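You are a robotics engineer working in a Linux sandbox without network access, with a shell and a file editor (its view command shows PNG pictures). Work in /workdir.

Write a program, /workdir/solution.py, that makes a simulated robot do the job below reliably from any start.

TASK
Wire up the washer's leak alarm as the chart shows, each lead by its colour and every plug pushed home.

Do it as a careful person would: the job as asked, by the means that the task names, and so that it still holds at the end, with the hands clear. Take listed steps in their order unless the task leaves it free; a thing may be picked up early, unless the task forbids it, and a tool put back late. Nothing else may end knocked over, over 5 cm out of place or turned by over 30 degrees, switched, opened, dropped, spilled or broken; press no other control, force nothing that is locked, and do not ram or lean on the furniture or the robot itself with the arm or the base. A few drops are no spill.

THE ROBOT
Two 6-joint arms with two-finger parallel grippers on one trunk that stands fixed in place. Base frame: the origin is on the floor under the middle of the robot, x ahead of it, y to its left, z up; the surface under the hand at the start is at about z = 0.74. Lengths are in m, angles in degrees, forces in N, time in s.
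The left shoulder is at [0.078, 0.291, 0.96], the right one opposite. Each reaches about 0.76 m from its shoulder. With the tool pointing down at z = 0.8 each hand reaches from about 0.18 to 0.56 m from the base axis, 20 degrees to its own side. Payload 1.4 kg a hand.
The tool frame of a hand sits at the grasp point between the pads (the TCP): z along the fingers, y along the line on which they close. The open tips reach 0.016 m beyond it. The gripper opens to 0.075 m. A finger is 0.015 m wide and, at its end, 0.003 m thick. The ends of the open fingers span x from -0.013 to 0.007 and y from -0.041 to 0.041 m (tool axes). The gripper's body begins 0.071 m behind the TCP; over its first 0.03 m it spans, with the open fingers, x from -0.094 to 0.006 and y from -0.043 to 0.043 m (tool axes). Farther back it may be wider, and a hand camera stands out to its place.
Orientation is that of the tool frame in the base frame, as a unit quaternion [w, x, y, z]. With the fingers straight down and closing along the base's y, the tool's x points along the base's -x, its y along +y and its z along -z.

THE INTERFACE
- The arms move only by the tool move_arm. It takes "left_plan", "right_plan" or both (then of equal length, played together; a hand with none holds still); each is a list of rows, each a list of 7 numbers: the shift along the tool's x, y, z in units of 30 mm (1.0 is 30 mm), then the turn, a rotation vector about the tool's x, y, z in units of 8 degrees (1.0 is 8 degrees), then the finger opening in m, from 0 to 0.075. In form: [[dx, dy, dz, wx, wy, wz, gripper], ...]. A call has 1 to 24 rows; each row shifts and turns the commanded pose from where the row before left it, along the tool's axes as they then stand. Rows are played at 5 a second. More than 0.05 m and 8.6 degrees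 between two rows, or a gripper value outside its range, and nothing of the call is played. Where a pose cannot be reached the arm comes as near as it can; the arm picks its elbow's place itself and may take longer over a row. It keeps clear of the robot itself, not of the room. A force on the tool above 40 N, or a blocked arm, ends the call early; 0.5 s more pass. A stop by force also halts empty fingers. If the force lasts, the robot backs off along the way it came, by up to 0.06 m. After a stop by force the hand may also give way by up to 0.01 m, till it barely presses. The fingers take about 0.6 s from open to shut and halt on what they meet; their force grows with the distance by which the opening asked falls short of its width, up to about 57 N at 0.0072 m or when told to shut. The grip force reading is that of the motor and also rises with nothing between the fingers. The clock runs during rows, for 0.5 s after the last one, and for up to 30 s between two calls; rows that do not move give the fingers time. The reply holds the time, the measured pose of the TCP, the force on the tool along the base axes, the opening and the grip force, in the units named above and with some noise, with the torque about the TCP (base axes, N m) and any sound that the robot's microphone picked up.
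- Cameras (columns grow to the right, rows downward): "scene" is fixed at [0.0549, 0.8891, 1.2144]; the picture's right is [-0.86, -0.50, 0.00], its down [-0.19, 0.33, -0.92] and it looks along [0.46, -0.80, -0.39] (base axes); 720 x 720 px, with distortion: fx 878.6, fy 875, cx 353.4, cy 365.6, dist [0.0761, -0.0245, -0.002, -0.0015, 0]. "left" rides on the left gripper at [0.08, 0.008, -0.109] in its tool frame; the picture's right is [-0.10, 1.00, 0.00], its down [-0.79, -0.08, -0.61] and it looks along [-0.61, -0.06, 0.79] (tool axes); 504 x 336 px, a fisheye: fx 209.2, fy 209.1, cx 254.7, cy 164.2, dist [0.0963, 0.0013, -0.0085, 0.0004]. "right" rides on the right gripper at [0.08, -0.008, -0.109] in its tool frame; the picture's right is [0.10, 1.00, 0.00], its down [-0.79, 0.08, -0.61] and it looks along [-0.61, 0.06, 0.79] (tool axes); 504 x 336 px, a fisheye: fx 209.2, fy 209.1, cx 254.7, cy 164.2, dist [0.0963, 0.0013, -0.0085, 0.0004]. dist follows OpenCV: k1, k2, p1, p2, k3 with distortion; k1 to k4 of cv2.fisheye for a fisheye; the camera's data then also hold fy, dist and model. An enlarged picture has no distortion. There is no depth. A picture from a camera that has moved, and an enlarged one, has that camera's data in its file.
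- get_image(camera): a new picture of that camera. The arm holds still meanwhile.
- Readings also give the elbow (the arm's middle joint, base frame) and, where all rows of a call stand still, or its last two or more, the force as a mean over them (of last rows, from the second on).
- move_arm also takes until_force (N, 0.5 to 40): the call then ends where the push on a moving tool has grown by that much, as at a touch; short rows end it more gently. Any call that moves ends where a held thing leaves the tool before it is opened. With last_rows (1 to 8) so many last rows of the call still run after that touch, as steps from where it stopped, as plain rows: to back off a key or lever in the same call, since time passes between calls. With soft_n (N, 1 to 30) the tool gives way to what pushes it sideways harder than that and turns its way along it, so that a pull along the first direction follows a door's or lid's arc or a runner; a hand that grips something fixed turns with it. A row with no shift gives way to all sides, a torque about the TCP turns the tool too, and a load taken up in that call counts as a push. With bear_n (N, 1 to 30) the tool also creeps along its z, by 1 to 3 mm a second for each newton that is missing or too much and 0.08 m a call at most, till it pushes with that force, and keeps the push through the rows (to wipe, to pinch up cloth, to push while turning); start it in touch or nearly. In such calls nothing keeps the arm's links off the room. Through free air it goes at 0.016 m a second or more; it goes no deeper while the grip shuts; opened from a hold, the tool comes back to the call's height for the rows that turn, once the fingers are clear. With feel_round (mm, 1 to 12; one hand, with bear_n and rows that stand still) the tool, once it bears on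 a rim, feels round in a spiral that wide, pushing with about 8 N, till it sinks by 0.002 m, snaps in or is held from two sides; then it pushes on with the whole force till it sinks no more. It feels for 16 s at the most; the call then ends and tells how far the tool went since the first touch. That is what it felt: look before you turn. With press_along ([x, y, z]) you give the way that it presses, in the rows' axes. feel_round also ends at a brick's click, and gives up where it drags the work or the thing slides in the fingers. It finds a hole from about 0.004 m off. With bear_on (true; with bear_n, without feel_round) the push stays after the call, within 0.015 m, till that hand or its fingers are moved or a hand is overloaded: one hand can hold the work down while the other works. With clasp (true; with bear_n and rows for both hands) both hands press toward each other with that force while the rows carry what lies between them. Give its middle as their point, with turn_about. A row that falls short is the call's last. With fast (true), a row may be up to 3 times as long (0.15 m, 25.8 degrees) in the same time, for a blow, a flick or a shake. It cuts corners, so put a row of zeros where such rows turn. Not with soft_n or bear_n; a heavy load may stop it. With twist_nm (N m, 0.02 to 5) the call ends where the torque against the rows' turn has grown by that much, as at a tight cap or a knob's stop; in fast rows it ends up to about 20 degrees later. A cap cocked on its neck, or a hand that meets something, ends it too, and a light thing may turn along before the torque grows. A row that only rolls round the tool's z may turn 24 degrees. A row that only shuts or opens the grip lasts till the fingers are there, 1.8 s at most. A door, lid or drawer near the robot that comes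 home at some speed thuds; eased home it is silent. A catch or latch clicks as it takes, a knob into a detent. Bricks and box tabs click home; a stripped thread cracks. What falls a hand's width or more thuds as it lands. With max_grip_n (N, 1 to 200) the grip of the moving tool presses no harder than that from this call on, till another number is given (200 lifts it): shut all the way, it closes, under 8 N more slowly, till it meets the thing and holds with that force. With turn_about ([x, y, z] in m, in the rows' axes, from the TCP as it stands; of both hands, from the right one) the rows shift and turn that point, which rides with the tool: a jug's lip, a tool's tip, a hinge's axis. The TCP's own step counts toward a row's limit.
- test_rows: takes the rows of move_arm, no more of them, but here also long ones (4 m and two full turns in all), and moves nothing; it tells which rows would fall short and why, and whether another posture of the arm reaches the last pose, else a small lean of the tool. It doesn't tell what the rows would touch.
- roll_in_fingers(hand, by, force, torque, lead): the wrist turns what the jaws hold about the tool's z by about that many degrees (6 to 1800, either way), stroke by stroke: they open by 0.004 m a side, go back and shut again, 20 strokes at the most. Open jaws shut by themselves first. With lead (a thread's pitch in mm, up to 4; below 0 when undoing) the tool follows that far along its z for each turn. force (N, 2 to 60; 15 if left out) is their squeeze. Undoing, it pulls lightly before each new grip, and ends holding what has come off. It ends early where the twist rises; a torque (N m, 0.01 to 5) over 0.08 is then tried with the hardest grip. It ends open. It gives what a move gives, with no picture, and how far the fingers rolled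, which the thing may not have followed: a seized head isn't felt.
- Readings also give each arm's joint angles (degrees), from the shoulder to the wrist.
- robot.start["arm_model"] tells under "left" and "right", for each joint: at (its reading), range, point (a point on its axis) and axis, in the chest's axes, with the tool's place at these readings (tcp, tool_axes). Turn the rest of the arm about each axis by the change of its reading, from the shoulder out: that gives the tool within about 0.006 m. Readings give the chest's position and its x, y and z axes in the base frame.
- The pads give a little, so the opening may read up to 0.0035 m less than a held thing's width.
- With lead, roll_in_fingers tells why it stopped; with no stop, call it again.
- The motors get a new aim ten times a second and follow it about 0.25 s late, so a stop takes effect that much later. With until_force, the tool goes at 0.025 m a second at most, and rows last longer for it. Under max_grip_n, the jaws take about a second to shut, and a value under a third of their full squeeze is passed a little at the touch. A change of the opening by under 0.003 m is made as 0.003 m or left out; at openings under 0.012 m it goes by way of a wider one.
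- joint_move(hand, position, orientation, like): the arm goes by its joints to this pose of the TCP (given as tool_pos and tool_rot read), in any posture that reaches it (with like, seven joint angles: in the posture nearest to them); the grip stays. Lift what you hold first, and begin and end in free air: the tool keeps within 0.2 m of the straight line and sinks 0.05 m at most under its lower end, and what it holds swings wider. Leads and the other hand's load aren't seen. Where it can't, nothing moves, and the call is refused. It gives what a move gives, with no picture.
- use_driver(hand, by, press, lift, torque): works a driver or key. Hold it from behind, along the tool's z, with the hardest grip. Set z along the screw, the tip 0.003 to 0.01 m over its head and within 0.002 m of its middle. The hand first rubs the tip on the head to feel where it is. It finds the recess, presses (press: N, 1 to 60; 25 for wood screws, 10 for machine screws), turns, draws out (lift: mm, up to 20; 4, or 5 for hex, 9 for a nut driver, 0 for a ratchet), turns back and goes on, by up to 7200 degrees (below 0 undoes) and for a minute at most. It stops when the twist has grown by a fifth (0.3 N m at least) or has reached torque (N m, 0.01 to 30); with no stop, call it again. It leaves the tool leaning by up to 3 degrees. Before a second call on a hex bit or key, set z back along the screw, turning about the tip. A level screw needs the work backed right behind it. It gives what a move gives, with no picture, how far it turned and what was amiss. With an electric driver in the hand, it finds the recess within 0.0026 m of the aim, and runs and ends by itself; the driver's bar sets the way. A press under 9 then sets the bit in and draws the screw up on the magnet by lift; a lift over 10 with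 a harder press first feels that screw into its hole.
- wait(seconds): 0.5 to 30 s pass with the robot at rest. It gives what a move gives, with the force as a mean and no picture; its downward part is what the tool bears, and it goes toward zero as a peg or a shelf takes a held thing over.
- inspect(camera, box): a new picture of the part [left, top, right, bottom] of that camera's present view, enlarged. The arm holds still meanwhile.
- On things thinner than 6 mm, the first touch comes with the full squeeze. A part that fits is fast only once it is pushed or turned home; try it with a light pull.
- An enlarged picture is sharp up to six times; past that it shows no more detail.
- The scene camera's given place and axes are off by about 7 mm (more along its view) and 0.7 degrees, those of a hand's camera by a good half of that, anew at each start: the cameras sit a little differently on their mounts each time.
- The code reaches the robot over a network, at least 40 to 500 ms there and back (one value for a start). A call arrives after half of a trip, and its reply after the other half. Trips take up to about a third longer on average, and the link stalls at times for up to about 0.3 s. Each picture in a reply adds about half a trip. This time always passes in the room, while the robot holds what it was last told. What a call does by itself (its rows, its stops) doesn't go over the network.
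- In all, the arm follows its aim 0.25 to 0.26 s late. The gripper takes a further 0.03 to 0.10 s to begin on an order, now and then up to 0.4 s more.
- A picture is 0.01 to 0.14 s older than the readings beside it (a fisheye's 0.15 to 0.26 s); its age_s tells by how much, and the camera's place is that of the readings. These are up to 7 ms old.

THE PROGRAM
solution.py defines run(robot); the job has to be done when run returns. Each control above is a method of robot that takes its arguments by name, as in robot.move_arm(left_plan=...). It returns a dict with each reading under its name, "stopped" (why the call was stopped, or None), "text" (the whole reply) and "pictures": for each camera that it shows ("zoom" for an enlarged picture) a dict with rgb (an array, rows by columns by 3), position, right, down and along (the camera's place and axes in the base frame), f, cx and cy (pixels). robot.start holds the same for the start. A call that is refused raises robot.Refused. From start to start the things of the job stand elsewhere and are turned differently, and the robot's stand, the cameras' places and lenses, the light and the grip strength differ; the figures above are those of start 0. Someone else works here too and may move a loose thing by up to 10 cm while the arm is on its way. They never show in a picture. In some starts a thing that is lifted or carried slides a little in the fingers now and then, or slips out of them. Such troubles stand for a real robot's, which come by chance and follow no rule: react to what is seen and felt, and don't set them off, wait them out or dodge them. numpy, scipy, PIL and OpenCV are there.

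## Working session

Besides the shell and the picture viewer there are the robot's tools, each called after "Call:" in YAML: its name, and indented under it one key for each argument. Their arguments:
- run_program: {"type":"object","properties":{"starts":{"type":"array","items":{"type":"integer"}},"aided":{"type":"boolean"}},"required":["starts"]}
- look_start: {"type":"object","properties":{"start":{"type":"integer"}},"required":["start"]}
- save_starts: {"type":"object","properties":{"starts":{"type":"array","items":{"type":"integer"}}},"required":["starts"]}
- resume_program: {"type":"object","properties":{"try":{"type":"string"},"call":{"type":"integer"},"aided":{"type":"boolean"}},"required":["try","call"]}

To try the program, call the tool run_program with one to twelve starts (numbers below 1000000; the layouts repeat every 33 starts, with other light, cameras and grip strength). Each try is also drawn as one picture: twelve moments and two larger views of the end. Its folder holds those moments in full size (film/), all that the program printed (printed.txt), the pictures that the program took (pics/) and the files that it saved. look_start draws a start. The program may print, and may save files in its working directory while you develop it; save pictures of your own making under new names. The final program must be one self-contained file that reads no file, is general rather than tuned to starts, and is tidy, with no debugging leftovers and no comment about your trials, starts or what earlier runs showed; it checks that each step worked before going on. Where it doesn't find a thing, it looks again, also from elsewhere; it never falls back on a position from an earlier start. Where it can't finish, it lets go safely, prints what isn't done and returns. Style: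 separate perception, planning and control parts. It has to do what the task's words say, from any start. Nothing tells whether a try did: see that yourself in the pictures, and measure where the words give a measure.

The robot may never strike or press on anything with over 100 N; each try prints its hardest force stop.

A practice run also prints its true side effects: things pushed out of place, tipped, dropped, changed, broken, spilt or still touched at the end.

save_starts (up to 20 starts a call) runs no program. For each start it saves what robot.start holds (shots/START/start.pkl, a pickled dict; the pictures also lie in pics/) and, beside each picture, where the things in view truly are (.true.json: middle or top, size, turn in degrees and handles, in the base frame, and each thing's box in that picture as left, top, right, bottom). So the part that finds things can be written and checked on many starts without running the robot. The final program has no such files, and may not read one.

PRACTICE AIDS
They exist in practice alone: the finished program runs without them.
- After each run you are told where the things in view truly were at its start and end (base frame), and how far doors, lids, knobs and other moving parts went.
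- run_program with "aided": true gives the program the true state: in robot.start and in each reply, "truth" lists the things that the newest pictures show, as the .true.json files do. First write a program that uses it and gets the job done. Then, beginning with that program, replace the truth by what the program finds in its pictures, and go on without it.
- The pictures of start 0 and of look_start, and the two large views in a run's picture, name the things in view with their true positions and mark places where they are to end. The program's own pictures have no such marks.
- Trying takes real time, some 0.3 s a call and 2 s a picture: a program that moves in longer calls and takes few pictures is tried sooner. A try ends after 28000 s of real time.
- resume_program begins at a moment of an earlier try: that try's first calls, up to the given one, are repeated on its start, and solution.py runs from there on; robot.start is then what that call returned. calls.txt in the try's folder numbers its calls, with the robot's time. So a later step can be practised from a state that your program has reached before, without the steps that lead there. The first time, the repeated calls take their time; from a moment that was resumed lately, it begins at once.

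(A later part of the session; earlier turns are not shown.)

```bash
cd /workdir; cat src/d_table.py
```

```text
# ======================================================================================
# Perception: the leads on the table
# ======================================================================================

Sighting = namedtuple("Sighting", "colour middle yaw score view")


# Round the middle of a lying plug: where its colour should show (weight above 0) and where not.
PLUG_PATTERN = [(1.0, patch(range(-10, 11, 4), (1, 4.5))), (-0.7, patch(range(-10, 11, 4), (10, 12))),
                (-0.45, patch((23, 26), (1, 4))), (0.45, patch(range(-32, -19, 3), (0.7,))),
                (-0.5, patch((-30, -26, -22), (7, 9)))]


def disc(radius):
    return cv2.getStructuringElement(cv2.MORPH_ELLIPSE, (2 * radius + 1,) * 2)


def hidden_parts(picture, solids):
    """A mask of what the hand itself and these solids cover in the picture."""
    mask = np.zeros(picture.rgb.shape[:2], np.uint8)
    half = picture.opening / MM / 2
    shapes = [picture.fingers((FINGER_CORNERS + [0, half, 0]) * [1, s, 1] * MM) for s in (1, -1)]
    shapes.append(Solid(picture.fingers, HAND_PARTS[0]).lattice(0.05))
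    shapes += [picture.pose.inv(solid.lattice(0.03)) for solid in solids]
    for points in shapes:
        points = points[points[:, 2] > 0.01]
        if len(points) > 2:
            cv2.fillConvexPoly(mask, cv2.convexHull(picture.pixels(points).round().astype(np.int32)), 1)
    return cv2.dilate(mask, np.ones((7, 7), np.uint8))


class TopView:
    """A picture of the table round a point, straightened to a view from above at one pixel per mm."""

    def __init__(self, picture, centre, half, solids):
        self.picture, self.origin = picture, centre[:2] - half
        steps = np.arange(0, 2 * half, MM)
        grid = np.stack(np.broadcast_arrays(self.origin[0] + steps[None], self.origin[1] + steps[:, None],
                                            TABLE_Z + 6 * MM), -1)
        uv = picture.pixels(picture.pose.inv(grid))
        self.shown = (picture.inside(uv, 1) & (sample(hidden_parts(picture, solids), uv) == 0)).astype(np.float32)
        self.rgb = sample(picture.balanced, uv)
        other = (self.shown * (table_likeness(self.rgb) < 0.5)).astype(np.uint8)
        bulky = cv2.dilate(cv2.erode(other, disc(19), borderValue=0), disc(27))
        self.shown *= 1 - bulky
        self.maps = {colour: likeness(self.rgb, colour) * self.shown for colour in COLOURS}
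        self.bare = table_likeness(self.rgb) * self.shown

    def at(self, image, points):
        uv = (points[..., :2] - self.origin) / MM
        inside = ((uv >= 0) & (uv <= len(image) - 1)).all(-1)
        return sample(image, uv.reshape(-1, uv.shape[-2], 2)).reshape(inside.shape) * inside

    def plugs(self, colour):
        """The plugs of this colour that lie in view."""
        own = self.maps[colour]
        blobs, found = cv2.GaussianBlur(own, (0, 0), 4.5), []
        yaws = np.radians(np.arange(0, 360, 4.0))
        turns = np.array([rot(UP * yaw) for yaw in yaws])
        shifts = patch(range(-9, 10, 2), np.arange(-3, 3.1, 1.5), False)
        for _ in range(12):
            _, peak, _, place = cv2.minMaxLoc(blobs)
            if peak < 0.55:
                break
            cv2.circle(blobs, place, 13, 0.0, -1)
            spot = np.r_[self.origin + np.array(place) * MM, TABLE_Z + BODY_RADIUS * MM]
            scores = sum(weight * self.at(own, spot + (shifts[:, None] + points) @ turns.transpose(0, 2, 1)[:, None])
                         .mean(-1) for weight, points in PLUG_PATTERN)
            scores = cv2.blur(np.r_[scores[-1:], scores, scores[:1]], (1, 3))[1:-1]
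            turn, shift = np.unravel_index(scores.argmax(), scores.shape)
            middle = spot + turns[turn] @ shifts[shift]
            around = middle + patch(range(-24, 25, 6), (11, 16, 21)) @ turns[turn].T
            sides = self.at(self.bare, around).reshape(-1, 2).mean(0)
            if scores.max() > 0.8 and (sides.min() > 0.25 if colour == "black" else sides.mean() > 0.3):
                found.append(Sighting(colour, middle, yaws[turn], float(scores.max()), self))
        return distinct(found)

    def cable_near(self, colour, point, yaw):
        """The point and direction of the cable that runs closest to an expected one; None if there is none."""
        ridge = cv2.GaussianBlur(self.maps[colour], (0, 0), 1.2)
        offsets, turns = np.meshgrid(np.arange(-25, 25.1, 0.5) * MM, np.radians(np.arange(-36, 37, 3.0)))
        middles = point + offsets[..., None] * heading(yaw + np.pi / 2)
        lines = middles[:, :, None] + heading(yaw + turns)[:, :, None] * np.arange(-12, 13, 3)[:, None] * MM
        scores = self.at(ridge, lines).mean(-1) - 10 * np.abs(offsets) - 0.2 * np.abs(turns)
        best = np.unravel_index(scores.argmax(), scores.shape)
        return (middles[best], yaw + turns[best]) if scores.max() > 0.25 else None

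    def clutter(self, colour, point, yaw, radius, raised):
        """How much (0 to 1) of the fingers' room round a plug or cable is taken; raised leads may hang in the air."""
        beside = patch(range(-14, 9, 2), np.arange(radius + 3.5, 17.1, 1.5))
        over = patch(range(-14, 9, 2), (radius / 4, radius * 3 / 4))
        eye, taken = self.picture.pose.p, []
        for height in np.array([0, 10, 20, 30]) * MM:
            def share(room, colours):
                room = point + (room - [0.4 * height, 0, 0]) @ rot(UP * yaw).T
                room = room + (room - eye) * height / (eye[2] - point[2] - height)
                return sum(self.at(self.maps[each], room).mean() for each in colours if not height or each in raised)

            taken.append(max(share(beside, COLOURS), share(over, set(COLOURS) - {colour})) * (1 - 10 * height))
        return float(max(taken) + 0.1 * (1 - self.at(self.shown, point + beside @ rot(UP * yaw).T).mean()))

    def trace(self, colour, point, yaw, length):
        """Follows a cable from a point in the direction yaw; returns points 5 mm apart."""
        ridge, points = cv2.GaussianBlur(self.maps[colour], (0, 0), 1.6), [point]
        bends = np.linspace(-0.5, 0.5, 21)
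        while len(points) * 5 * MM < length:
            rays = heading(yaw + bends)[:, None] * np.array([4, 7, 10, 13, 16])[:, None] * MM
            scores = self.at(ridge, points[-1] + rays) @ [0.3, 0.25, 0.2, 0.15, 0.1] - 0.3 * bends**2
            if scores.max() < 0.2:
                break
            yaw += bends[scores.argmax()]
            points.append(points[-1] + 5 * MM * heading(yaw))
        return np.array(points)


def distinct(sightings):
    """Of sightings of the same plug, the best."""
    kept = []
    for sighting in sorted(sightings, key=lambda s: -s.score):
        if all(s.colour != sighting.colour or
               Solid(Pose(rot(UP * s.yaw), s.middle), [(-30, -8, -9), (20, 8, 9)]).distance(sighting.middle) > 0
               for s in kept):
            kept.append(sighting)
    return kept


def measure_plug(picture, colour, guess):
    """The pose (base frame) of a plug that lies about level; its size tells its height if all of it is seen."""
    for height_doubt, least in ((2.5 * MM, 0.8), (0.8 * MM, 0.45)):
        def prior(plug):
            plug = picture.pose @ plug
            return [(plug([-BODY_LENGTH / 2 * MM, 0, 0])[2] - guess.p[2]) / height_doubt, plug.R[2, 0] / 0.07]

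        fit = fit_plug(picture, colour, picture.pose.inv @ guess, prior)
        if fit.seen > least:
            return picture.pose @ fit.pose
    return guess


def measure_gap(picture, colour, seat):
    """How far a plug stands out of its socket (seat: its pose at home, in the camera); endless if there is none."""
    def prior(plug):
        plug = seat.inv @ plug
        return np.r_[plug([4 * MM, 0, 0])[1:] / (0.4 * MM), plug.R[1:, 0] / 0.04]

    fits = [fit_plug(picture, colour, seat @ Pose(p=[-gap, 0, 0]), prior, reaches=(2.5, 1.0, 0.6))
            for gap in np.arange(0, PIN_LENGTH[colour], 4.0) * MM]
    best = max(fits, key=lambda fit: fit.seen + fit.rear)
    body = sample(picture.balanced, picture.pixels(best.pose(patch(range(-24, -11, 3), (1, 4))))[None])
    if likeness(body, colour).mean() < 0.5 or best.seen < 0.25:
        return np.inf
    return float(-(seat.inv @ best.pose).p[0])
```

```bash
cd /workdir; cat src/f_plan.py
```

```text
# ======================================================================================
# Planning: where to look, what to take and which way to go
# ======================================================================================

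OPEN = 0.024  # the fingers' opening round a plug
HOVER = 0.045
GRIP_TILTS = np.radians([30, 36])
GRIP_SETBACK = 10.5 * MM  # of the fingertips from a plug's middle, so that the fingers stay off the housings
HARDEST_PUSH = 25.0
PLUG_WIDTHS = (0.0108, 0.0141)  # what the opening reads with a plug in the fingers
CABLE_WIDTHS = (0.0005, 0.0048)
SOCKET_SURROUNDINGS = np.array([(0, y, z) for y in (-0.12, 0.12) for z in (-0.02, 0.04)])

# Where to pinch a lead: a point, the direction towards the plug's pin, and how far behind the plug's middle it is.
Handle = namedtuple("Handle", "point yaw behind")
Grasp = namedtuple("Grasp", "hand handle yaw tilt")


def hand_points(opening, holding):
    """Points of the hand (finger frame) that must keep clear of things."""
    levels = FINGER_CORNERS.reshape(-1, 4, 3) + [0, opening / MM / 2, 0]
    finger = np.linspace(levels[:-1], levels[1:], 4).reshape(-1, 3) * MM
    parts = [finger, finger * [1, -1, 1]] + [Solid(Pose(), part).lattice(0.025) for part in HAND_PARTS]
    if holding:
        parts.append(held_pose(-2.5 * MM, 15.5 * MM, GRIP_TILTS[0])(patch(range(-30, 15, 11), (5,))))
    return np.vstack(parts)


EMPTY_HAND, FULL_HAND = hand_points(OPEN, False), hand_points(2 * BODY_RADIUS * MM, True)


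def pinch_pose(point, yaw, tilt, depth):
    """The fingers astride a point, their lowest corner this far below it."""
    axes = tool_axes(yaw, tilt)
    return Pose(axes, point - GRIP_SETBACK * heading(yaw) - depth * UP - axes @ FINGER_TIP)


def grasp_pose(grasp):
    return pinch_pose(grasp.handle.point, grasp.yaw, grasp.tilt, BODY_RADIUS * MM)


def lying_hold(fingers, middle):
    """The pose, between fingers that stand on the table, of a plug that lies with its middle about there."""
    x, _, z = fingers.inv([*middle[:2], fingers(FINGER_TIP)[2] + BODY_RADIUS * MM])
    return held_pose(x, z, np.arcsin(-fingers.R[2, 0]))


def within_reach(hand, points, yaws, tilt):
    """A quick test of many grasps at once, a little on the safe side."""
    wrist = points - (0.22 * np.sin(tilt) - 0.02) * heading(yaws) + (0.22 * np.cos(tilt) + 0.03) * UP
    away = wrist - hand.chain.points[1]
    distance = np.linalg.norm(away, axis=-1)
    return (distance > 0.17) & (distance < 0.48) & (np.abs(wrap(yaws - yaw_of(away))) < np.radians(85))


class Scene:
    """What is known of the work place."""

    def __init__(self, calibration):
        self.calibration, self.hands = calibration, calibration.hands
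        self.chart, self.wiring = None, {}
        self.plugged = {}  # for each socket with a plug in it: whether that is known to be home
        self.views = []  # of the table, the newest first
        self.snags = []  # points at which taking a lead went wrong or did not help

    @property
    def board(self):
        return self.calibration.board

    def seat(self, socket, board=None):
        """The pose of a plug that is home in this socket."""
        return (board or self.board) @ Pose(p=[0, SOCKETS[socket].y * MM, 0])

    def sockets(self, colour, filled=False):
        return [socket for socket in self.wiring[colour] if (socket in self.plugged) == filled]

    def solids(self):
        board = self.board
        solids = [Solid(board, part) for part in BOARD_PARTS]
        solids += [Solid(self.seat(socket, board), [(-40, -7, -7), (0, 7, 7)]) for socket in self.plugged]
        return solids + ([Solid(self.chart, CHART_SOLID)] if self.chart else [])

    def clearance(self, poses, body=EMPTY_HAND):
        points = np.vstack([pose(body) for pose in poses])
        return min(solid.distance(points).min() for solid in self.solids())

    def bareness(self, points):
        """How bare the table was at these points when they were last seen (0 where never)."""
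        bare = np.zeros(points.shape[:-1])
        for view in self.views[::-1]:
            bare = np.where(view.at(view.shown, points) > 0.99, view.at(view.bare, points), bare)
        return bare

    def clutter(self, view, colour, handle):
        raised = [each for each in self.wiring if self.sockets(each, True)]
        return view.clutter(colour, handle.point, handle.yaw, 3.0 if handle.behind else BODY_RADIUS, raised)

    def trouble(self, plug, handle):
        """How ill-suited a place on a plug's lead is for the fingers."""
        snags = sum(np.linalg.norm(point - handle.point) < 0.025 for point in self.snags)
        return self.clutter(plug.view, plug.colour, handle) + 0.04 * snags

    def viewpoints(self, point, distances, elevations, yaw=0.0, hands=None):
        """Hands and joint readings that show a point below the fingers, the best first."""
        hands = hands or sorted(self.hands, key=lambda hand: np.linalg.norm(hand.chain.shoulder - point))
        for elevation in np.radians(elevations):
            for hand in hands:
                for distance in distances:
                    axes = tool_axes(yaw, np.radians(77) - elevation)
                    eye = point - distance * (np.cos(elevation) * heading(yaw) - np.sin(elevation) * UP)
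                    pose = Pose(axes, eye - axes @ hand.fingers.inv.p)
                    q = hand.solve(pose, margin=0.1) if eye[0] > 0.16 else None
                    if q is not None and self.clearance([pose]) > 0.025:
                        yield hand, q

    def route(self, hand, q_from, q_to, holding=False):
        """Joint readings to pass through on a free way; a held lead stays low and goes round the board."""
        start, goal, board = hand.pose(q_from), hand.pose(q_to), self.board
        body = FULL_HAND if holding else EMPTY_HAND
        needed = min(0.025, self.clearance([start, goal], body) - 2 * MM)
        a, b = board.inv([start.p, goal.p])
        ways = [[]]
        if holding:
            side = max(a[1], 0.36) if a[1] > 0 else min(a[1], -0.435)
            if a[0] > -0.05:
                ways = [board([(min(b[0], -0.1), a[1], a[2])])] + ways
            ways += [board([(a[0] + dx, side, a[2] + dz), (min(b[0], -0.1), side, a[2] + dz)])
                     for dz in (0, 0.03, 0.06) for dx in (0, -0.05)]
        ways += [[(p[0] - back, p[1], max(p[2], TABLE_Z + height)) for p in (start.p, goal.p)]
                 for height in (0.11, 0.16, 0.22) for back in (0, 0.05, 0.1)]
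        for way in ways:
            lengths = np.cumsum(np.linalg.norm(np.diff([start.p, *way, goal.p], axis=0), axis=1)) + 1e-9
            blends = [q_from + share * (q_to - q_from) for share in lengths[:-1] / lengths[-1]]
            stops = [hand.solve(Pose(hand.pose(q).R, p), q) for q, p in zip(blends, way)] + [q_to]
            if any(q is None for q in stops):
                continue
            poses = [hand.pose(q) for pair in zip([q_from] + stops, stops) for q in hand.line(*pair, 0.02)]
            if self.clearance(poses, body) >= needed:
                return stops
        return None

    def can_grasp(self, grasp):
        pose = grasp_pose(grasp)
        poses = [pose, pose.shifted(HOVER / 2 * UP), pose.shifted(HOVER * UP)]
        return (all(grasp.hand.solve(each, margin=0.12) is not None
                    for each in (poses[0], poses[2], pose.shifted(0.008 * (heading(grasp.yaw) - UP))))
                and self.clearance(poses) > 5 * MM)

    def can_push(self, hand, socket, tilt):
        seat = self.seat(socket)
        middle = seat([-BODY_LENGTH / 2 * MM, 0, 0])
        q = hand.solve(pinch_pose(middle, yaw_of(seat.R[:, 0]), tilt, 7 * MM), margin=0.3)
        return q is not None and hand.chain.allows(q + hand.strain(q, middle, HARDEST_PUSH * seat.R[:, 0]), 0.1)

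    def plan_connection(self, plugs, most_trouble):
        """The best way to take one of these plugs to a socket: a grasp and the socket; or None."""
        options = []
        for plug in plugs:
            handle = body_of(plug)
            trouble = self.trouble(plug, handle)
            for socket in self.sockets(plug.colour) if trouble <= most_trouble else ():
                place = self.seat(socket).p
                options += [(3 * trouble + np.linalg.norm(place - plug.middle) + 2 * (tilt - GRIP_TILTS[0])
                             + abs(place[1] - hand.chain.shoulder[1]) + 0.05 * abs(wrap(plug.yaw)),
                             Grasp(hand, handle, plug.yaw, tilt), socket)
                            for hand in self.hands for tilt in GRIP_TILTS]
        for _, grasp, socket in sorted(options, key=lambda option: option[0]):
            if self.can_grasp(grasp) and self.can_push(grasp.hand, socket, grasp.tilt):
                return grasp, socket
        return None

    def resting_places(self, colour):
        """Points on the table to which a plug of this colour can be brought."""
        places = self.board(np.array([(x, y, -SOCKET_HEIGHT + BODY_RADIUS) for x in range(-220, 121, 20)
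                                      for y in range(-500, 461, 20) if x < -75 or not -430 < y < 350]) * MM)
        places = places[places[:, 0] > 0.31]
        for socket in self.sockets(colour, True):
            places = places[np.linalg.norm(places - self.seat(socket)([-0.06, 0, 0]), axis=1) < 0.25]
        return places

    def plan_shift(self, plugs):
        """How to bring one of these plugs to a better place: a grasp, where it ends, and that place; or None."""
        options = []
        for plug in plugs:
            places = self.resting_places(plug.colour)
            places = places[np.linalg.norm(places - plug.middle, axis=1) > 0.035]
            room = 1 - self.bareness(places[:, None] + patch(range(-30, 31, 6), range(3, 28, 6))).mean(1)
            for handle in handles_of(plug):
                effort = 3 * self.trouble(plug, handle) + 4 * room + 1.5 * handle.behind
                for ends, turns, yaws in outcomes(handle, plug, places):
                    cost = (effort + 1.5 * np.linalg.norm(ends - handle.point, axis=1) + 0.05 * np.abs(turns)
                            + 0.15 * np.abs(wrap(yaws)) + self.awkwardness(places, yaws, plug.colour))
                    for hand, flip, tilt in product(self.hands, (0, np.pi), np.radians([15, 30, 36])):
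                        grasp = Grasp(hand, handle, handle.yaw + flip, tilt)
                        fit = (within_reach(hand, handle.point, grasp.yaw, tilt)
                               & within_reach(hand, ends, grasp.yaw + turns, tilt))
                        options += [(cost[k] + 0.3 * tilt + 0.03 * flip, grasp, ends[k], turns[k], places[k])
                                    for k in np.flatnonzero(fit)[np.argsort(cost[fit])[:2]]]
        for _, grasp, end, turn, place in sorted(options, key=lambda option: option[0])[:400]:
            final = grasp._replace(handle=grasp.handle._replace(point=end), yaw=grasp.yaw + turn)
            if self.can_grasp(grasp) and self.can_grasp(final):
                return grasp, final, place
        return None

    def awkwardness(self, places, yaws, colour):
        """How far plugs at these places are from being easily taken to a socket."""
        return np.min([np.linalg.norm(places - self.seat(socket).p, axis=1)
                       + 1.0 * ~within_reach(hand, places, yaws, GRIP_TILTS[0])
                       + 2.0 * ~within_reach(hand, self.seat(socket).p, 0.0, GRIP_TILTS[0])
                       for socket in self.sockets(colour) for hand in self.hands], 0)


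def body_of(plug):
    return Handle(plug.middle, plug.yaw, 0.0)


def handles_of(plug):
    """The places where this plug's lead may be pinched."""
    yield body_of(plug)
    cable = plug.view.trace(plug.colour, plug.middle - 0.02 * heading(plug.yaw), plug.yaw + np.pi, 0.19)
    for k in range(4, len(cable) - 2, 2):
        yield Handle(cable[k], yaw_of(cable[k - 2] - cable[k + 2]), 0.02 + 5 * MM * k)


def outcomes(handle, plug, places):
    """Ways to bring a plug to each of these places: where the handle goes, its turn, and the plug's heading there.

    A plug follows a handle close behind it rigidly, and trails after one that is farther off.
    """
    if handle.behind < 0.065:
        for turn in np.radians(np.arange(-60, 61, 30) if handle.behind else np.arange(-150, 151, 30)):
            turns = np.full(len(places), turn)
            yield places + rot(UP * turn) @ (handle.point - plug.middle), turns, plug.yaw + turns
    else:
        trailing = yaw_of(plug.middle - places)
        pulled = np.linalg.norm(places - plug.middle, axis=1)
        yaws = trailing + wrap(plug.yaw - trailing) * np.exp(-pulled / 0.08)
        yield places - handle.behind * heading(trailing), np.clip(wrap(trailing - handle.yaw), -1.2, 1.2), yaws
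```

```bash
cd /workdir; cat src/h_job.py
```

```text
LEAD_PLACES = [(-150, 130), (-150, -130), (-120, 400), (-120, -420), (130, 420), (130, -440), (-150, 0)]
AIM_OFFSETS = np.array([(0, 0), (0, 0), (0, 0), (0, -2), (0, 2), (2, 0), (-2, 0), (0, -4), (0, 4)]) * MM
PUSHES = [(13, 0), (16, 0), (16, -2.5), (16, 2.5), (20, 0), (20, -3), (20, 3), (24, 0)]  # force, pitch in degrees
LIGHT_PULL = 4.0
HOME_GAP = 2.3 * MM  # the most that a latched plug seems to stand out
MOST_STEPS = 60


class Job:
    """Does the wiring step by step, each from a fresh look."""

    def __init__(self, robot):
        self.arms = [Arm(robot, side) for side in ("left", "right")]
        self.parked = set()
        self.scene = None
        self.fresh, self.last_seen = [], {}
        self.failures = Counter()

    # ---- getting about

    def arm_of(self, hand):
        return next(arm for arm in self.arms if arm.hand is hand)

    @staticmethod
    def parking(arm, tilt=35, height=0.26, inward=0.0):
        side = 1 if arm.side == "left" else -1
        return Pose(tool_axes(-side * inward, np.radians(tilt)), [0.27, side * (0.42 - inward / 3), TABLE_Z + height])

    def go(self, arm, q, holding=False):
        stops = self.scene.route(arm.hand, arm.q, q, holding)
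        if stops is None:
            raise Setback(f"no free way for the {arm.side} arm")
        arm.move(stops, step=0.025 if holding else 0.035, rest=2)

    def park(self, arm):
        if arm not in self.parked:
            self.go(arm, arm.joints(self.parking(arm)))
            self.parked.add(arm)

    def travel(self, arm, q):
        for other in self.arms:
            if other is not arm:
                self.park(other)
        self.parked.discard(arm)
        self.go(arm, q)

    def pictures_of(self, point, half_size, distances, elevations, yaw=0.0, hands=None):
        """Pictures of the surroundings of a point, from one viewpoint after the other."""
        corners = np.array([(x, y, z) for x in (-1, 1) for y in (-1, 1) for z in (-1, 1)]) * half_size
        for hand, q in self.scene.viewpoints(point, distances, elevations, yaw, hands):
            arm = self.arm_of(hand)
            self.travel(arm, q)
            yield arm, arm.look(point + corners @ rot(UP * yaw).T)

    # ---- getting to know the place

    def learn_fingers(self, arm):
        for tilt, height in ((0, 0.21), (-12, 0.18), (10, 0.15)):
            arm.reach(self.parking(arm, tilt, height), rest=2)
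            picture = arm.look(arm.pose(np.array([(6, y, z) for y in (-50, 50) for z in (-25, 30)]) * MM), 10)
            fingers = fit_fingers(picture, arm.hand.fingers, arm.width)
            if fingers is not None:
                arm.hand.fingers = fingers
                break
        arm.reach(self.parking(arm), rest=1)
        self.parked.add(arm)

    def find_board(self):
        hands = [arm.hand for arm in self.arms]

        def assume(siren):
            self.scene = Scene(Calibration(hands, siren - [0.01, SOCKETS["siren"].y * MM, 0]))

        for inward, arm in product((0.0, 0.4, 0.7), self.arms[::-1]):
            if inward:
                self.parked.discard(arm)
                arm.reach(self.parking(arm, inward=inward), rest=2)
            siren = spot_siren(arm.look())
            if siren is None:
                continue
            assume(siren)
            for looker, picture in self.pictures_of(siren, (0.03, 0.13, 0.06), (0.27, 0.33), (35, 45)):
                nearer = spot_siren(picture)
                assume(siren if nearer is None else nearer)
                if self.sight_board(looker, [picture], search=True):
                    return
        raise Setback("the board was not found")

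    def sight_board(self, arm, pictures, search=False):
        """Takes in a sighting of the board's front; returns the board's pose as this hand now finds it."""
        camera, board = pictures[0].pose, self.scene.board
        ahead = camera.R @ unit(np.r_[(np.array(pictures[0].rgb.shape[:2]) / 2 - pictures[0].centre)
                                      / pictures[0].focal, 1])
        pivot = camera.p + ahead * (board.R[:, 0] @ (board.p - camera.p)) / (board.R[:, 0] @ ahead)
        guesses = [(0, 0)] + [(turn, shift) for shift in (0, 0.03, -0.03) for turn in (0, 0.15, -0.15) if search]
        for turn, shift in guesses:
            guess = Pose(rot(UP * turn), pivot + [shift, 0, 0]) @ Pose(p=-pivot) @ board
            fit = locate_face(pictures, camera.inv @ guess, *((30.0, 0.12) if search else (15.0, 0.04)))
            local = fit and self.scene.calibration.update(arm.hand, pictures[0].q, fit)
            if local:
                return arm.hand.camera(pictures[0].q) @ local
        return None

    def calibrate(self):
        for arm, y, turn in ((self.arms[1], 0.0, 0.25), (self.arms[0], 0.15, 0.0), (self.arms[0], 0.0, -0.25)):
            board = self.scene.board
            pictures = self.pictures_of(board([0, y, 0.01]), (0.0, 0.11, 0.05), (0.25, 0.3), (45, 35),
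                                        yaw_of(board.R[:, 0]) + turn, [arm.hand])
            if not any(self.sight_board(arm, [picture], search=True) for _, picture in pictures):
                raise Setback(f"the {arm.side} camera did not find the board")

    def study_chart(self):
        for y in (0.0, -0.12, 0.12):
            for arm, picture in self.pictures_of(self.scene.board([0.24, y, 0.11]), (0.05, 0.36, 0.14), (0.5, 0.44),
                                                 (32, 40)):
                chart = locate_chart(picture, self.scene.board)
                if chart is not None:
                    picture = arm.look(chart(chart_points((-220, 220), (0, 280)).reshape(-1, 3)))
                    self.scene.chart = locate_chart(picture, self.scene.board) or chart
                    self.scene.wiring = read_chart(picture, self.scene.chart) or {}
                    if self.scene.wiring:
                        return
        raise Setback("the chart could not be read")

    # ---- finding leads

    def survey(self, point, turn=0.0):
        """Looks at the table round a point and notes the plugs that lie there."""
        point = np.r_[point[:2], TABLE_Z]
        for _, picture in self.pictures_of(point, (0.14, 0.19, 0), (0.37, 0.31), (74, 66, 58, 50, 42), turn):
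            view = TopView(picture, point, 0.23, self.scene.solids())
            self.scene.views = [view] + self.scene.views[:11]
            self.fresh = distinct(self.fresh + [plug for colour in self.scene.wiring for plug in view.plugs(colour)])
            for colour in self.scene.wiring:
                if self.plugs(colour):
                    self.last_seen[colour] = np.mean([plug.middle for plug in self.plugs(colour)], 0)
            return

    def plugs(self, colour):
        return [plug for plug in self.fresh if plug.colour == colour][:len(self.scene.sockets(colour))]

    def search(self, colour):
        """Looks, from ever more places, until the loose plugs of this colour are seen."""
        near = self.last_seen.get(colour, self.scene.seat(self.scene.wiring[colour][1]).p)
        places = sorted((self.scene.board([x * MM, y * MM, 0]) for x, y in LEAD_PLACES),
                        key=lambda place: np.linalg.norm(place - near))
        first = [(near - [0.03, 0, 0], 0.0)] if colour in self.last_seen else []
        looks = first + [(place, turn) for turn in (0.0, 0.5, -0.5) for place in places]
        for count, (place, turn) in enumerate(looks):
            plugs = [plug for plug in self.plugs(colour) if plug.score > (1.15 if count < 4 else 0)]
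            if len(plugs) == len(self.scene.sockets(colour)) or (plugs and count >= 2):
                break
            self.survey(place, turn)
        return self.plugs(colour)

    # ---- taking and moving leads

    def take(self, colour, grasp):
        """Shuts the fingers on a handle, steering by close looks. Returns the arm and the grasp as it was made."""
        arm = self.arm_of(grasp.hand)
        self.fresh = []
        self.scene.snags.append(grasp.handle.point)
        self.travel(arm, arm.joints(grasp_pose(grasp).shifted(HOVER * UP)))
        for count in range(4):
            grasp = self.refined(arm, colour, grasp)
            above = grasp_pose(grasp).shifted(0.02 * UP)
            if count and abs(above.inv(arm.pose.p)[1]) < 2.5 * MM:
                break
            arm.reach(above, step=0.012, rest=1)
            arm.settle(above, np.array([1.5, 1.5, 3]) * MM, tries=2)
        self.touch_down(arm, grasp_pose(grasp))
        self.pinch(arm, grasp.handle)
        return arm, grasp

    def refined(self, arm, colour, grasp):
        handle = grasp.handle
        picture = arm.look(handle.point + patch((-45, 40), (45,)) @ rot(UP * grasp.yaw).T)
        view = TopView(picture, handle.point, 0.08, self.scene.solids())
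        if handle.behind:
            found = view.cable_near(colour, handle.point, handle.yaw)
        else:
            found = self.close_look(view, colour, handle)
        if found is None:
            raise Setback(f"the {colour} lead is not where it was seen")
        point, yaw = found
        grasp = grasp._replace(handle=handle._replace(point=point, yaw=yaw), yaw=grasp.yaw + wrap(yaw - handle.yaw))
        if self.scene.clearance([grasp_pose(grasp)]) < 2 * MM:
            raise Setback(f"no room for the fingers at the {colour} lead")
        return grasp

    @staticmethod
    def close_look(view, colour, handle):
        near = [plug for plug in view.plugs(colour)
                if np.linalg.norm(plug.middle - handle.point) < 0.035 and abs(wrap(plug.yaw - handle.yaw)) < 0.7]
        if not near:
            return None
        plug = max(near, key=lambda each: each.score - 10 * np.linalg.norm(each.middle - handle.point))
        guess = Pose(rot(UP * plug.yaw), plug.middle + BODY_LENGTH / 2 * MM * heading(plug.yaw))
        pose = measure_plug(view.picture, colour, guess)
        return pose([-BODY_LENGTH / 2 * MM, 0, 0]), yaw_of(pose.R[:, 0])

    @staticmethod
    def touch_down(arm, pose):
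        """Lowers the fingers through this pose until their tips stand on the table."""
        for depth in np.array([4, 8, 12]) * MM:
            arm.reach(pose.shifted(-depth * UP), step=0.007, rest=1, free=False)
            if arm.pose.p[2] > pose.p[2] - depth + 2.5 * MM:
                break
        if arm.pose.p[2] > pose.p[2] + 8 * MM:
            raise Setback("the fingers came down on something")

    @staticmethod
    def pinch(arm, handle):
        arm.grip(0.0)
        least, most = CABLE_WIDTHS if handle.behind else PLUG_WIDTHS
        if not least < arm.width < most:
            raise Setback("the fingers did not get a clean hold")

    def lift(self, arm, backward, pull):
        """Draws the lead back from under what may lie on it, then raises it."""
        drawn = arm.pose.shifted(pull * backward + 6 * MM * UP)
        if self.scene.clearance([drawn]) < 3 * MM or arm.hand.solve(drawn, arm.q) is None:
            drawn = arm.pose.shifted(6 * MM * UP)
        with suppress(Stopped):
            arm.reach(arm.pose.shifted(4 * MM * UP), free=False)
        arm.reach(drawn, drawn.shifted((HOVER - 4 * MM) * UP), step=0.012, rest=2)

    def let_go(self, arm):
        arm.grip(OPEN)
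        for away in (HOVER * UP - 0.01 * heading(yaw_of(arm.pose.R[:, 1]) - np.pi / 2), HOVER * UP, [-0.03, 0, 0.03]):
            if arm.hand.solve(arm.pose.shifted(away), arm.q, 0.02) is not None:
                arm.reach(arm.pose.shifted(away), step=0.015, free=False)
                return

    def put_down(self, arm):
        """Lays what the fingers still hold on the table, clear of the board."""
        pose, back = arm.pose, -self.scene.board.R[:, 0]
        drop = pose(FINGER_TIP)[2] - TABLE_Z - 0.002
        for distance in np.arange(0, 0.2, 0.02) if arm.width > 0.0005 and drop > 0.012 else ():
            over = pose.shifted(distance * back)
            if self.scene.clearance([over, over.shifted(-drop * UP)], FULL_HAND) > 0.04:
                arm.reach(over, over.shifted(-drop * UP), step=0.015, free=False)
                break

    def withdraw(self):
        """After a setback: frees both hands and gets them off the table."""
        for arm in self.arms:
            if not arm.opening:
                with suppress(Setback):
                    self.put_down(arm)
            if not arm.opening or arm.pose.p[2] < TABLE_Z + 0.055:
                with suppress(Setback):
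                    self.let_go(arm)

    def shift(self, colour, grasp, final, place):
        """Moves a plug, by its body or by its cable, to a better place."""
        arm, _ = self.take(colour, grasp)
        goal, backward = grasp_pose(final).shifted(3 * MM * UP), -heading(grasp.handle.yaw)
        way = (goal.p - arm.pose.p) @ backward
        self.lift(arm, backward, np.clip(way, 0.0, 0.06))
        self.go(arm, arm.joints(goal.shifted(HOVER * UP)), holding=not grasp.handle.behind)
        arm.reach(goal, step=0.015, free=False)
        self.let_go(arm)
        self.last_seen[colour] = (place + grasp.handle.point + grasp.handle.behind * heading(grasp.handle.yaw)) / 2

    # ---- plugging in

    @staticmethod
    def look_at_held(arm, hold):
        picture = arm.look((arm.pose @ hold.pose)(patch((-32, 36), (10,))))
        if not PLUG_WIDTHS[0] < arm.width < PLUG_WIDTHS[1]:
            raise Setback(f"the {hold.colour} plug is no longer properly held")
        hold.update(picture)
        return picture

    def sight_seat(self, arm, hold, socket):
        """Looks at the held plug and the board together. Returns the seat as the hand now finds it."""
        seat = self.scene.seat(socket)
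        close = self.look_at_held(arm, hold)
        board = self.sight_board(arm, [arm.look(seat(SOCKET_SURROUNDINGS)), close])
        if board is None:
            raise Setback(f"the {socket} socket could not be seen")
        return self.scene.seat(socket, board)

    def enter(self, arm, hold, socket):
        """Brings the pin into the socket, steering by sight. Returns the seat."""
        seat, pin = self.scene.seat(socket), PIN_LENGTH[hold.colour] * MM

        def aimed(standoff, offset=(0, 0)):
            return seat @ Pose(p=[-standoff - pin, *offset]) @ hold.pose.inv

        self.go(arm, arm.joints(aimed(0.04, (0, 0.025))), holding=True)
        arm.reach(aimed(0.026), aimed(0.016), step=0.012, rest=2)
        seat = self.sight_seat(arm, hold, socket)
        for offset in AIM_OFFSETS:
            for _ in range(3):
                arm.reach(aimed(4 * MM, offset), step=0.005, rest=1)
                arm.settle(aimed(4 * MM, offset), np.array([1.5, 0.5, 0.5]) * MM, tries=3)
                seat = self.sight_seat(arm, hold, socket)
                if np.hypot(*(seat.inv @ arm.pose @ hold.pose)([pin, 0, 0])[1:] - offset) < 1.3 * MM:
                    break
            steps = [(aimed(standoff * MM, offset), 0) for standoff in (2, 0, -2, -4)]
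            self.wiggle(arm, hold, aimed(-5 * MM, offset), seat, 6.0, steps)
            seat = self.sight_seat(arm, hold, socket)
            if self.entered(arm, hold, seat):
                return seat
            arm.reach(arm.pose.shifted(-9 * MM * seat.R[:, 0]), step=0.005, free=False)
        raise Setback(f"the {hold.colour} plug did not go into the {socket} socket")

    @staticmethod
    def entered(arm, hold, seat):
        pin = PIN_LENGTH[hold.colour] * MM
        depth, *aside = (seat.inv @ arm.pose @ hold.pose)([pin, 0, 0])
        return depth > 1.5 * MM + 1.5 * max(np.hypot(*aside) - MM, 0)

    @staticmethod
    def wiggle(arm, hold, pose, seat, force, approach=()):
        """One push along the socket from a pose of the fingers, with a small circling so that the pin cannot jam."""
        pivot = hold.pose([0.002, 0, 0])

        def leaning(turn):
            axes = rot(seat.R @ turn) @ pose.R
            return Pose(axes, pose(pivot) - axes @ pivot)

        lean = np.radians(1.5 if force < 18 else 1.1)
        steps = [(pose, force * share / 3) for share in (1, 2, 3)]
        steps += [(leaning(lean * np.array([0, np.sin(phase), np.cos(phase)])), force)
                  for phase in np.arange(10) * 2 * np.pi / 5]
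        steps += [(pose, force * share / 3) for share in (2, 1, 0, 0)]
        with suppress(Stopped):
            arm.press([*approach, *steps], pivot, seat.R[:, 0])

    def press_home(self, arm, hold, socket, seat):
        """Pushes ever harder until the plug is heard to snap in, or else holds against a light pull."""
        for force, pitch in PUSHES:
            if arm.snapped or not self.entered(arm, hold, seat):
                return arm.snapped
            gap = np.clip(-(seat.inv @ arm.pose @ hold.pose).p[0] - 4 * MM, 0, 6 * MM)
            pose = seat @ Pose(rot([0, np.radians(pitch), 0]), [-gap, 0, 0]) @ hold.pose.inv
            self.wiggle(arm, hold, pose, seat, force)
            if not arm.snapped:
                seat = self.sight_seat(arm, hold, socket)
        if not arm.snapped:
            self.wiggle(arm, hold, seat @ hold.pose.inv, seat, -LIGHT_PULL)
            seat = self.sight_seat(arm, hold, socket)
        return arm.snapped or (seat.inv @ arm.pose @ hold.pose).p[0] > -1.5 * MM

    def take_plug(self, colour, grasp):
        """Takes a plug by the rear half of its body. Returns the arm and the hold."""
        arm, grasp = self.take(colour, grasp)
        pose, middle = grasp_pose(grasp), grasp.handle.point
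        for attempt in range(4):
            if attempt:
                arm.grip(OPEN)
                arm.reach(arm.pose.shifted(6 * MM * UP), pose.shifted(6 * MM * UP), step=0.007, free=False)
                self.touch_down(arm, pose)
                self.pinch(arm, grasp.handle)
            hold = Hold(colour, lying_hold(arm.pose, middle))
            if hold.entangled(self.look_at_held(arm, hold)):
                raise Setback(f"another lead is caught above the {colour} plug")
            middle = (arm.pose @ hold.pose)([-BODY_LENGTH / 2 * MM, 0, 0])
            short = (middle - arm.pose(FINGER_TIP)) @ heading(grasp.yaw) - GRIP_SETBACK
            if -2.5 * MM < short < 4.5 * MM:
                return arm, hold
            pose = pose.shifted(np.clip(0.8 * short, -6 * MM, 6 * MM) * heading(grasp.yaw))
        raise Setback(f"the {colour} plug does not sit well in the fingers")

    def connect(self, colour, grasp, socket):
        arm, hold = self.take_plug(colour, grasp)
        self.lift(arm, -heading(grasp.yaw), 0.015)
        self.finish_push(arm, hold, socket, self.enter(arm, hold, socket))

    def finish_push(self, arm, hold, socket, seat):
        self.scene.plugged[socket] = False
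        try:
            home = self.press_home(arm, hold, socket, seat)
        finally:
            self.let_go(arm)
        self.check(socket, home)

    def check(self, socket, was_home):
        """Looks whether a plug is in this socket and still home, and notes that. Returns how far it stands out."""
        seat, gaps = self.scene.seat(socket), []
        colour = next(colour for colour, sockets in self.scene.wiring.items() if socket in sockets)
        for turn in (0.0, 0.4, -0.4, 0.2, -0.2):
            for arm, picture in self.pictures_of(seat([-0.01, 0, 0.005]), (0.035, 0.08, 0.02), (0.24,),
                                                 (60, 54, 48, 42), yaw_of(seat.R[:, 0]) + turn):
                board = self.sight_board(arm, [picture])
                if board is not None:
                    camera = arm.hand.camera(picture.q)
                    gaps.append(measure_gap(picture, colour, camera.inv @ self.scene.seat(socket, board)))
                break
            if len(gaps) == 3 or min(gaps, default=np.inf) < (HOME_GAP if was_home else np.inf):
                break
        if not gaps:
            raise Setback(f"the {socket} socket could not be seen")
        self.scene.plugged[socket] = was_home and min(gaps) < HOME_GAP
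        if min(gaps) == np.inf:
            del self.scene.plugged[socket]
        return min(gaps)

    def push_again(self, colour, socket):
        """Takes hold of a plug that is in its socket but not known to be home, and pushes it."""
        gap = self.check(socket, False)
        if socket not in self.scene.plugged:
            return
        seat = self.scene.seat(socket)
        arm = min(self.arms, key=lambda each: abs(each.chain.shoulder[1] - seat.p[1]))

        def grasp_at(seat):
            yaw = yaw_of(seat.R[:, 0])
            return Grasp(arm.hand, Handle(seat([-gap - BODY_LENGTH / 2 * MM, 0, -0.002]), yaw, 0.0), yaw, GRIP_TILTS[0])

        self.travel(arm, arm.joints(grasp_pose(grasp_at(seat)).shifted(0.035 * UP)))
        for _ in range(3):
            seat = self.scene.seat(socket, self.sight_board(arm, [arm.look(seat(SOCKET_SURROUNDINGS))]))
            above = grasp_pose(grasp_at(seat)).shifted(0.022 * UP)
            if np.linalg.norm(above.p - arm.pose.p) < 2.5 * MM:
                break
            arm.reach(above, step=0.012, rest=1)
            arm.settle(above, np.array([1.5, 1.5, 2]) * MM, tries=2)
        arm.reach(grasp_pose(grasp_at(seat)), step=0.007, rest=1, free=False)
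        arm.settle(grasp_pose(grasp_at(seat)), np.array([3, 3, 1.5]) * MM, tries=2)
        self.pinch(arm, grasp_at(seat).handle)
        try:
            seat = self.scene.seat(socket, self.sight_board(arm, [arm.look(seat(SOCKET_SURROUNDINGS))]))
        except Setback:
            self.let_go(arm)
            raise
        plug = arm.pose.inv @ seat
        x, _, z = plug([-gap - BODY_LENGTH / 2 * MM, 0, 0])
        hold = Hold(colour, held_pose(x, z, np.arctan2(plug.R[2, 0], -plug.R[0, 0])))
        self.finish_push(arm, hold, socket, seat)

    # ---- the whole job

    def next_colour(self):
        """A lead that is begun; else a free one that lies near, the one that will span the most coming last."""
        def cost(colour):
            begun = len(self.scene.sockets(colour, True))
            span = np.ptp([SOCKETS[socket].y for socket in self.scene.wiring[colour]]) * MM
            seen = self.last_seen.get(colour)
            far = seen is None or abs(self.scene.board.inv(seen)[1] + 0.04) > 0.33
            trouble = sum(self.scene.trouble(plug, body_of(plug)) for plug in self.plugs(colour))
            return 0.5 * far + trouble + span + 0.25 * self.failures[colour] - 2 * begun

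        return min((colour for colour in self.scene.wiring if self.scene.sockets(colour)), key=cost, default=None)

    def step(self, colour):
        """Plugs in one end of this lead, or else brings it to where it can be taken."""
        plugs = self.search(colour)
        if not plugs:
            raise Setback(f"no loose {colour} plug was found")
        plan = self.scene.plan_connection(plugs, 0.06)
        if plan is None:
            shift = self.scene.plan_shift(plugs)
            if shift is not None:
                return self.shift(colour, *shift)
            plan = self.scene.plan_connection(plugs, 1.0)
        if plan is None:
            self.fresh = []
            raise Setback(f"the {colour} lead cannot be taken")
        grasp, socket = plan
        for other in plugs:
            if np.linalg.norm(other.middle - grasp.handle.point) > 0.02:
                self.last_seen[colour] = 0.75 * other.middle + 0.25 * self.scene.seat(socket)([-0.15, 0, 0])
        self.connect(colour, grasp, socket)
        self.scene.snags.clear()

    def prepare(self):
        for arm in self.arms:
            self.learn_fingers(arm)
            arm.opening = OPEN
        self.find_board()
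        self.calibrate()
        self.study_chart()
        for x, y in LEAD_PLACES[:2]:
            self.survey(self.scene.board([x * MM, y * MM, 0]))

    def undone(self):
        """The colour and socket of each plug that is not known to be home."""
        return [(colour, socket) for colour, sockets in self.scene.wiring.items() for socket in sockets
                if not self.scene.plugged.get(socket)]

    def work(self):
        unchecked = []
        for _ in range(MOST_STEPS):
            loose = [(colour, socket) for colour, socket in self.undone() if socket in self.scene.plugged]
            colour = loose[0][0] if loose else self.next_colour()
            for arm in self.arms:
                arm.sounds.clear()
            try:
                while unchecked:
                    socket = unchecked.pop()
                    self.check(socket, self.scene.plugged[socket])
                    colour = None
                if not self.undone():
                    return
                if colour is not None:
                    self.push_again(*loose[0]) if loose else self.step(colour)
            except Setback as setback:
                print(f"Trying again: {setback}")
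                self.failures[colour] += 1
                self.withdraw()
            if not self.undone() or any("pop" in arm.sounds for arm in self.arms):
                unchecked = [socket for socket in SOCKETS if socket in self.scene.plugged]

    def finish(self):
        """Gets both hands clear and tells how far the job has got."""
        if self.scene is not None:
            self.withdraw()
            for arm in self.arms:
                with suppress(Setback):
                    self.park(arm)
        if self.scene is None or not self.scene.wiring:
            print("Not done: no lead is plugged in.")
        elif self.undone():
            print("Not done: " + ", ".join(f"the {colour} plug at {socket}" for colour, socket in self.undone()))
        else:
            print("All leads are plugged in as the chart shows.")


def run(robot):
    job = Job(robot)
    try:
        job.prepare()
        job.work()
    except Setback as setback:
        print(f"Stopped: {setback}")
    job.finish()
```

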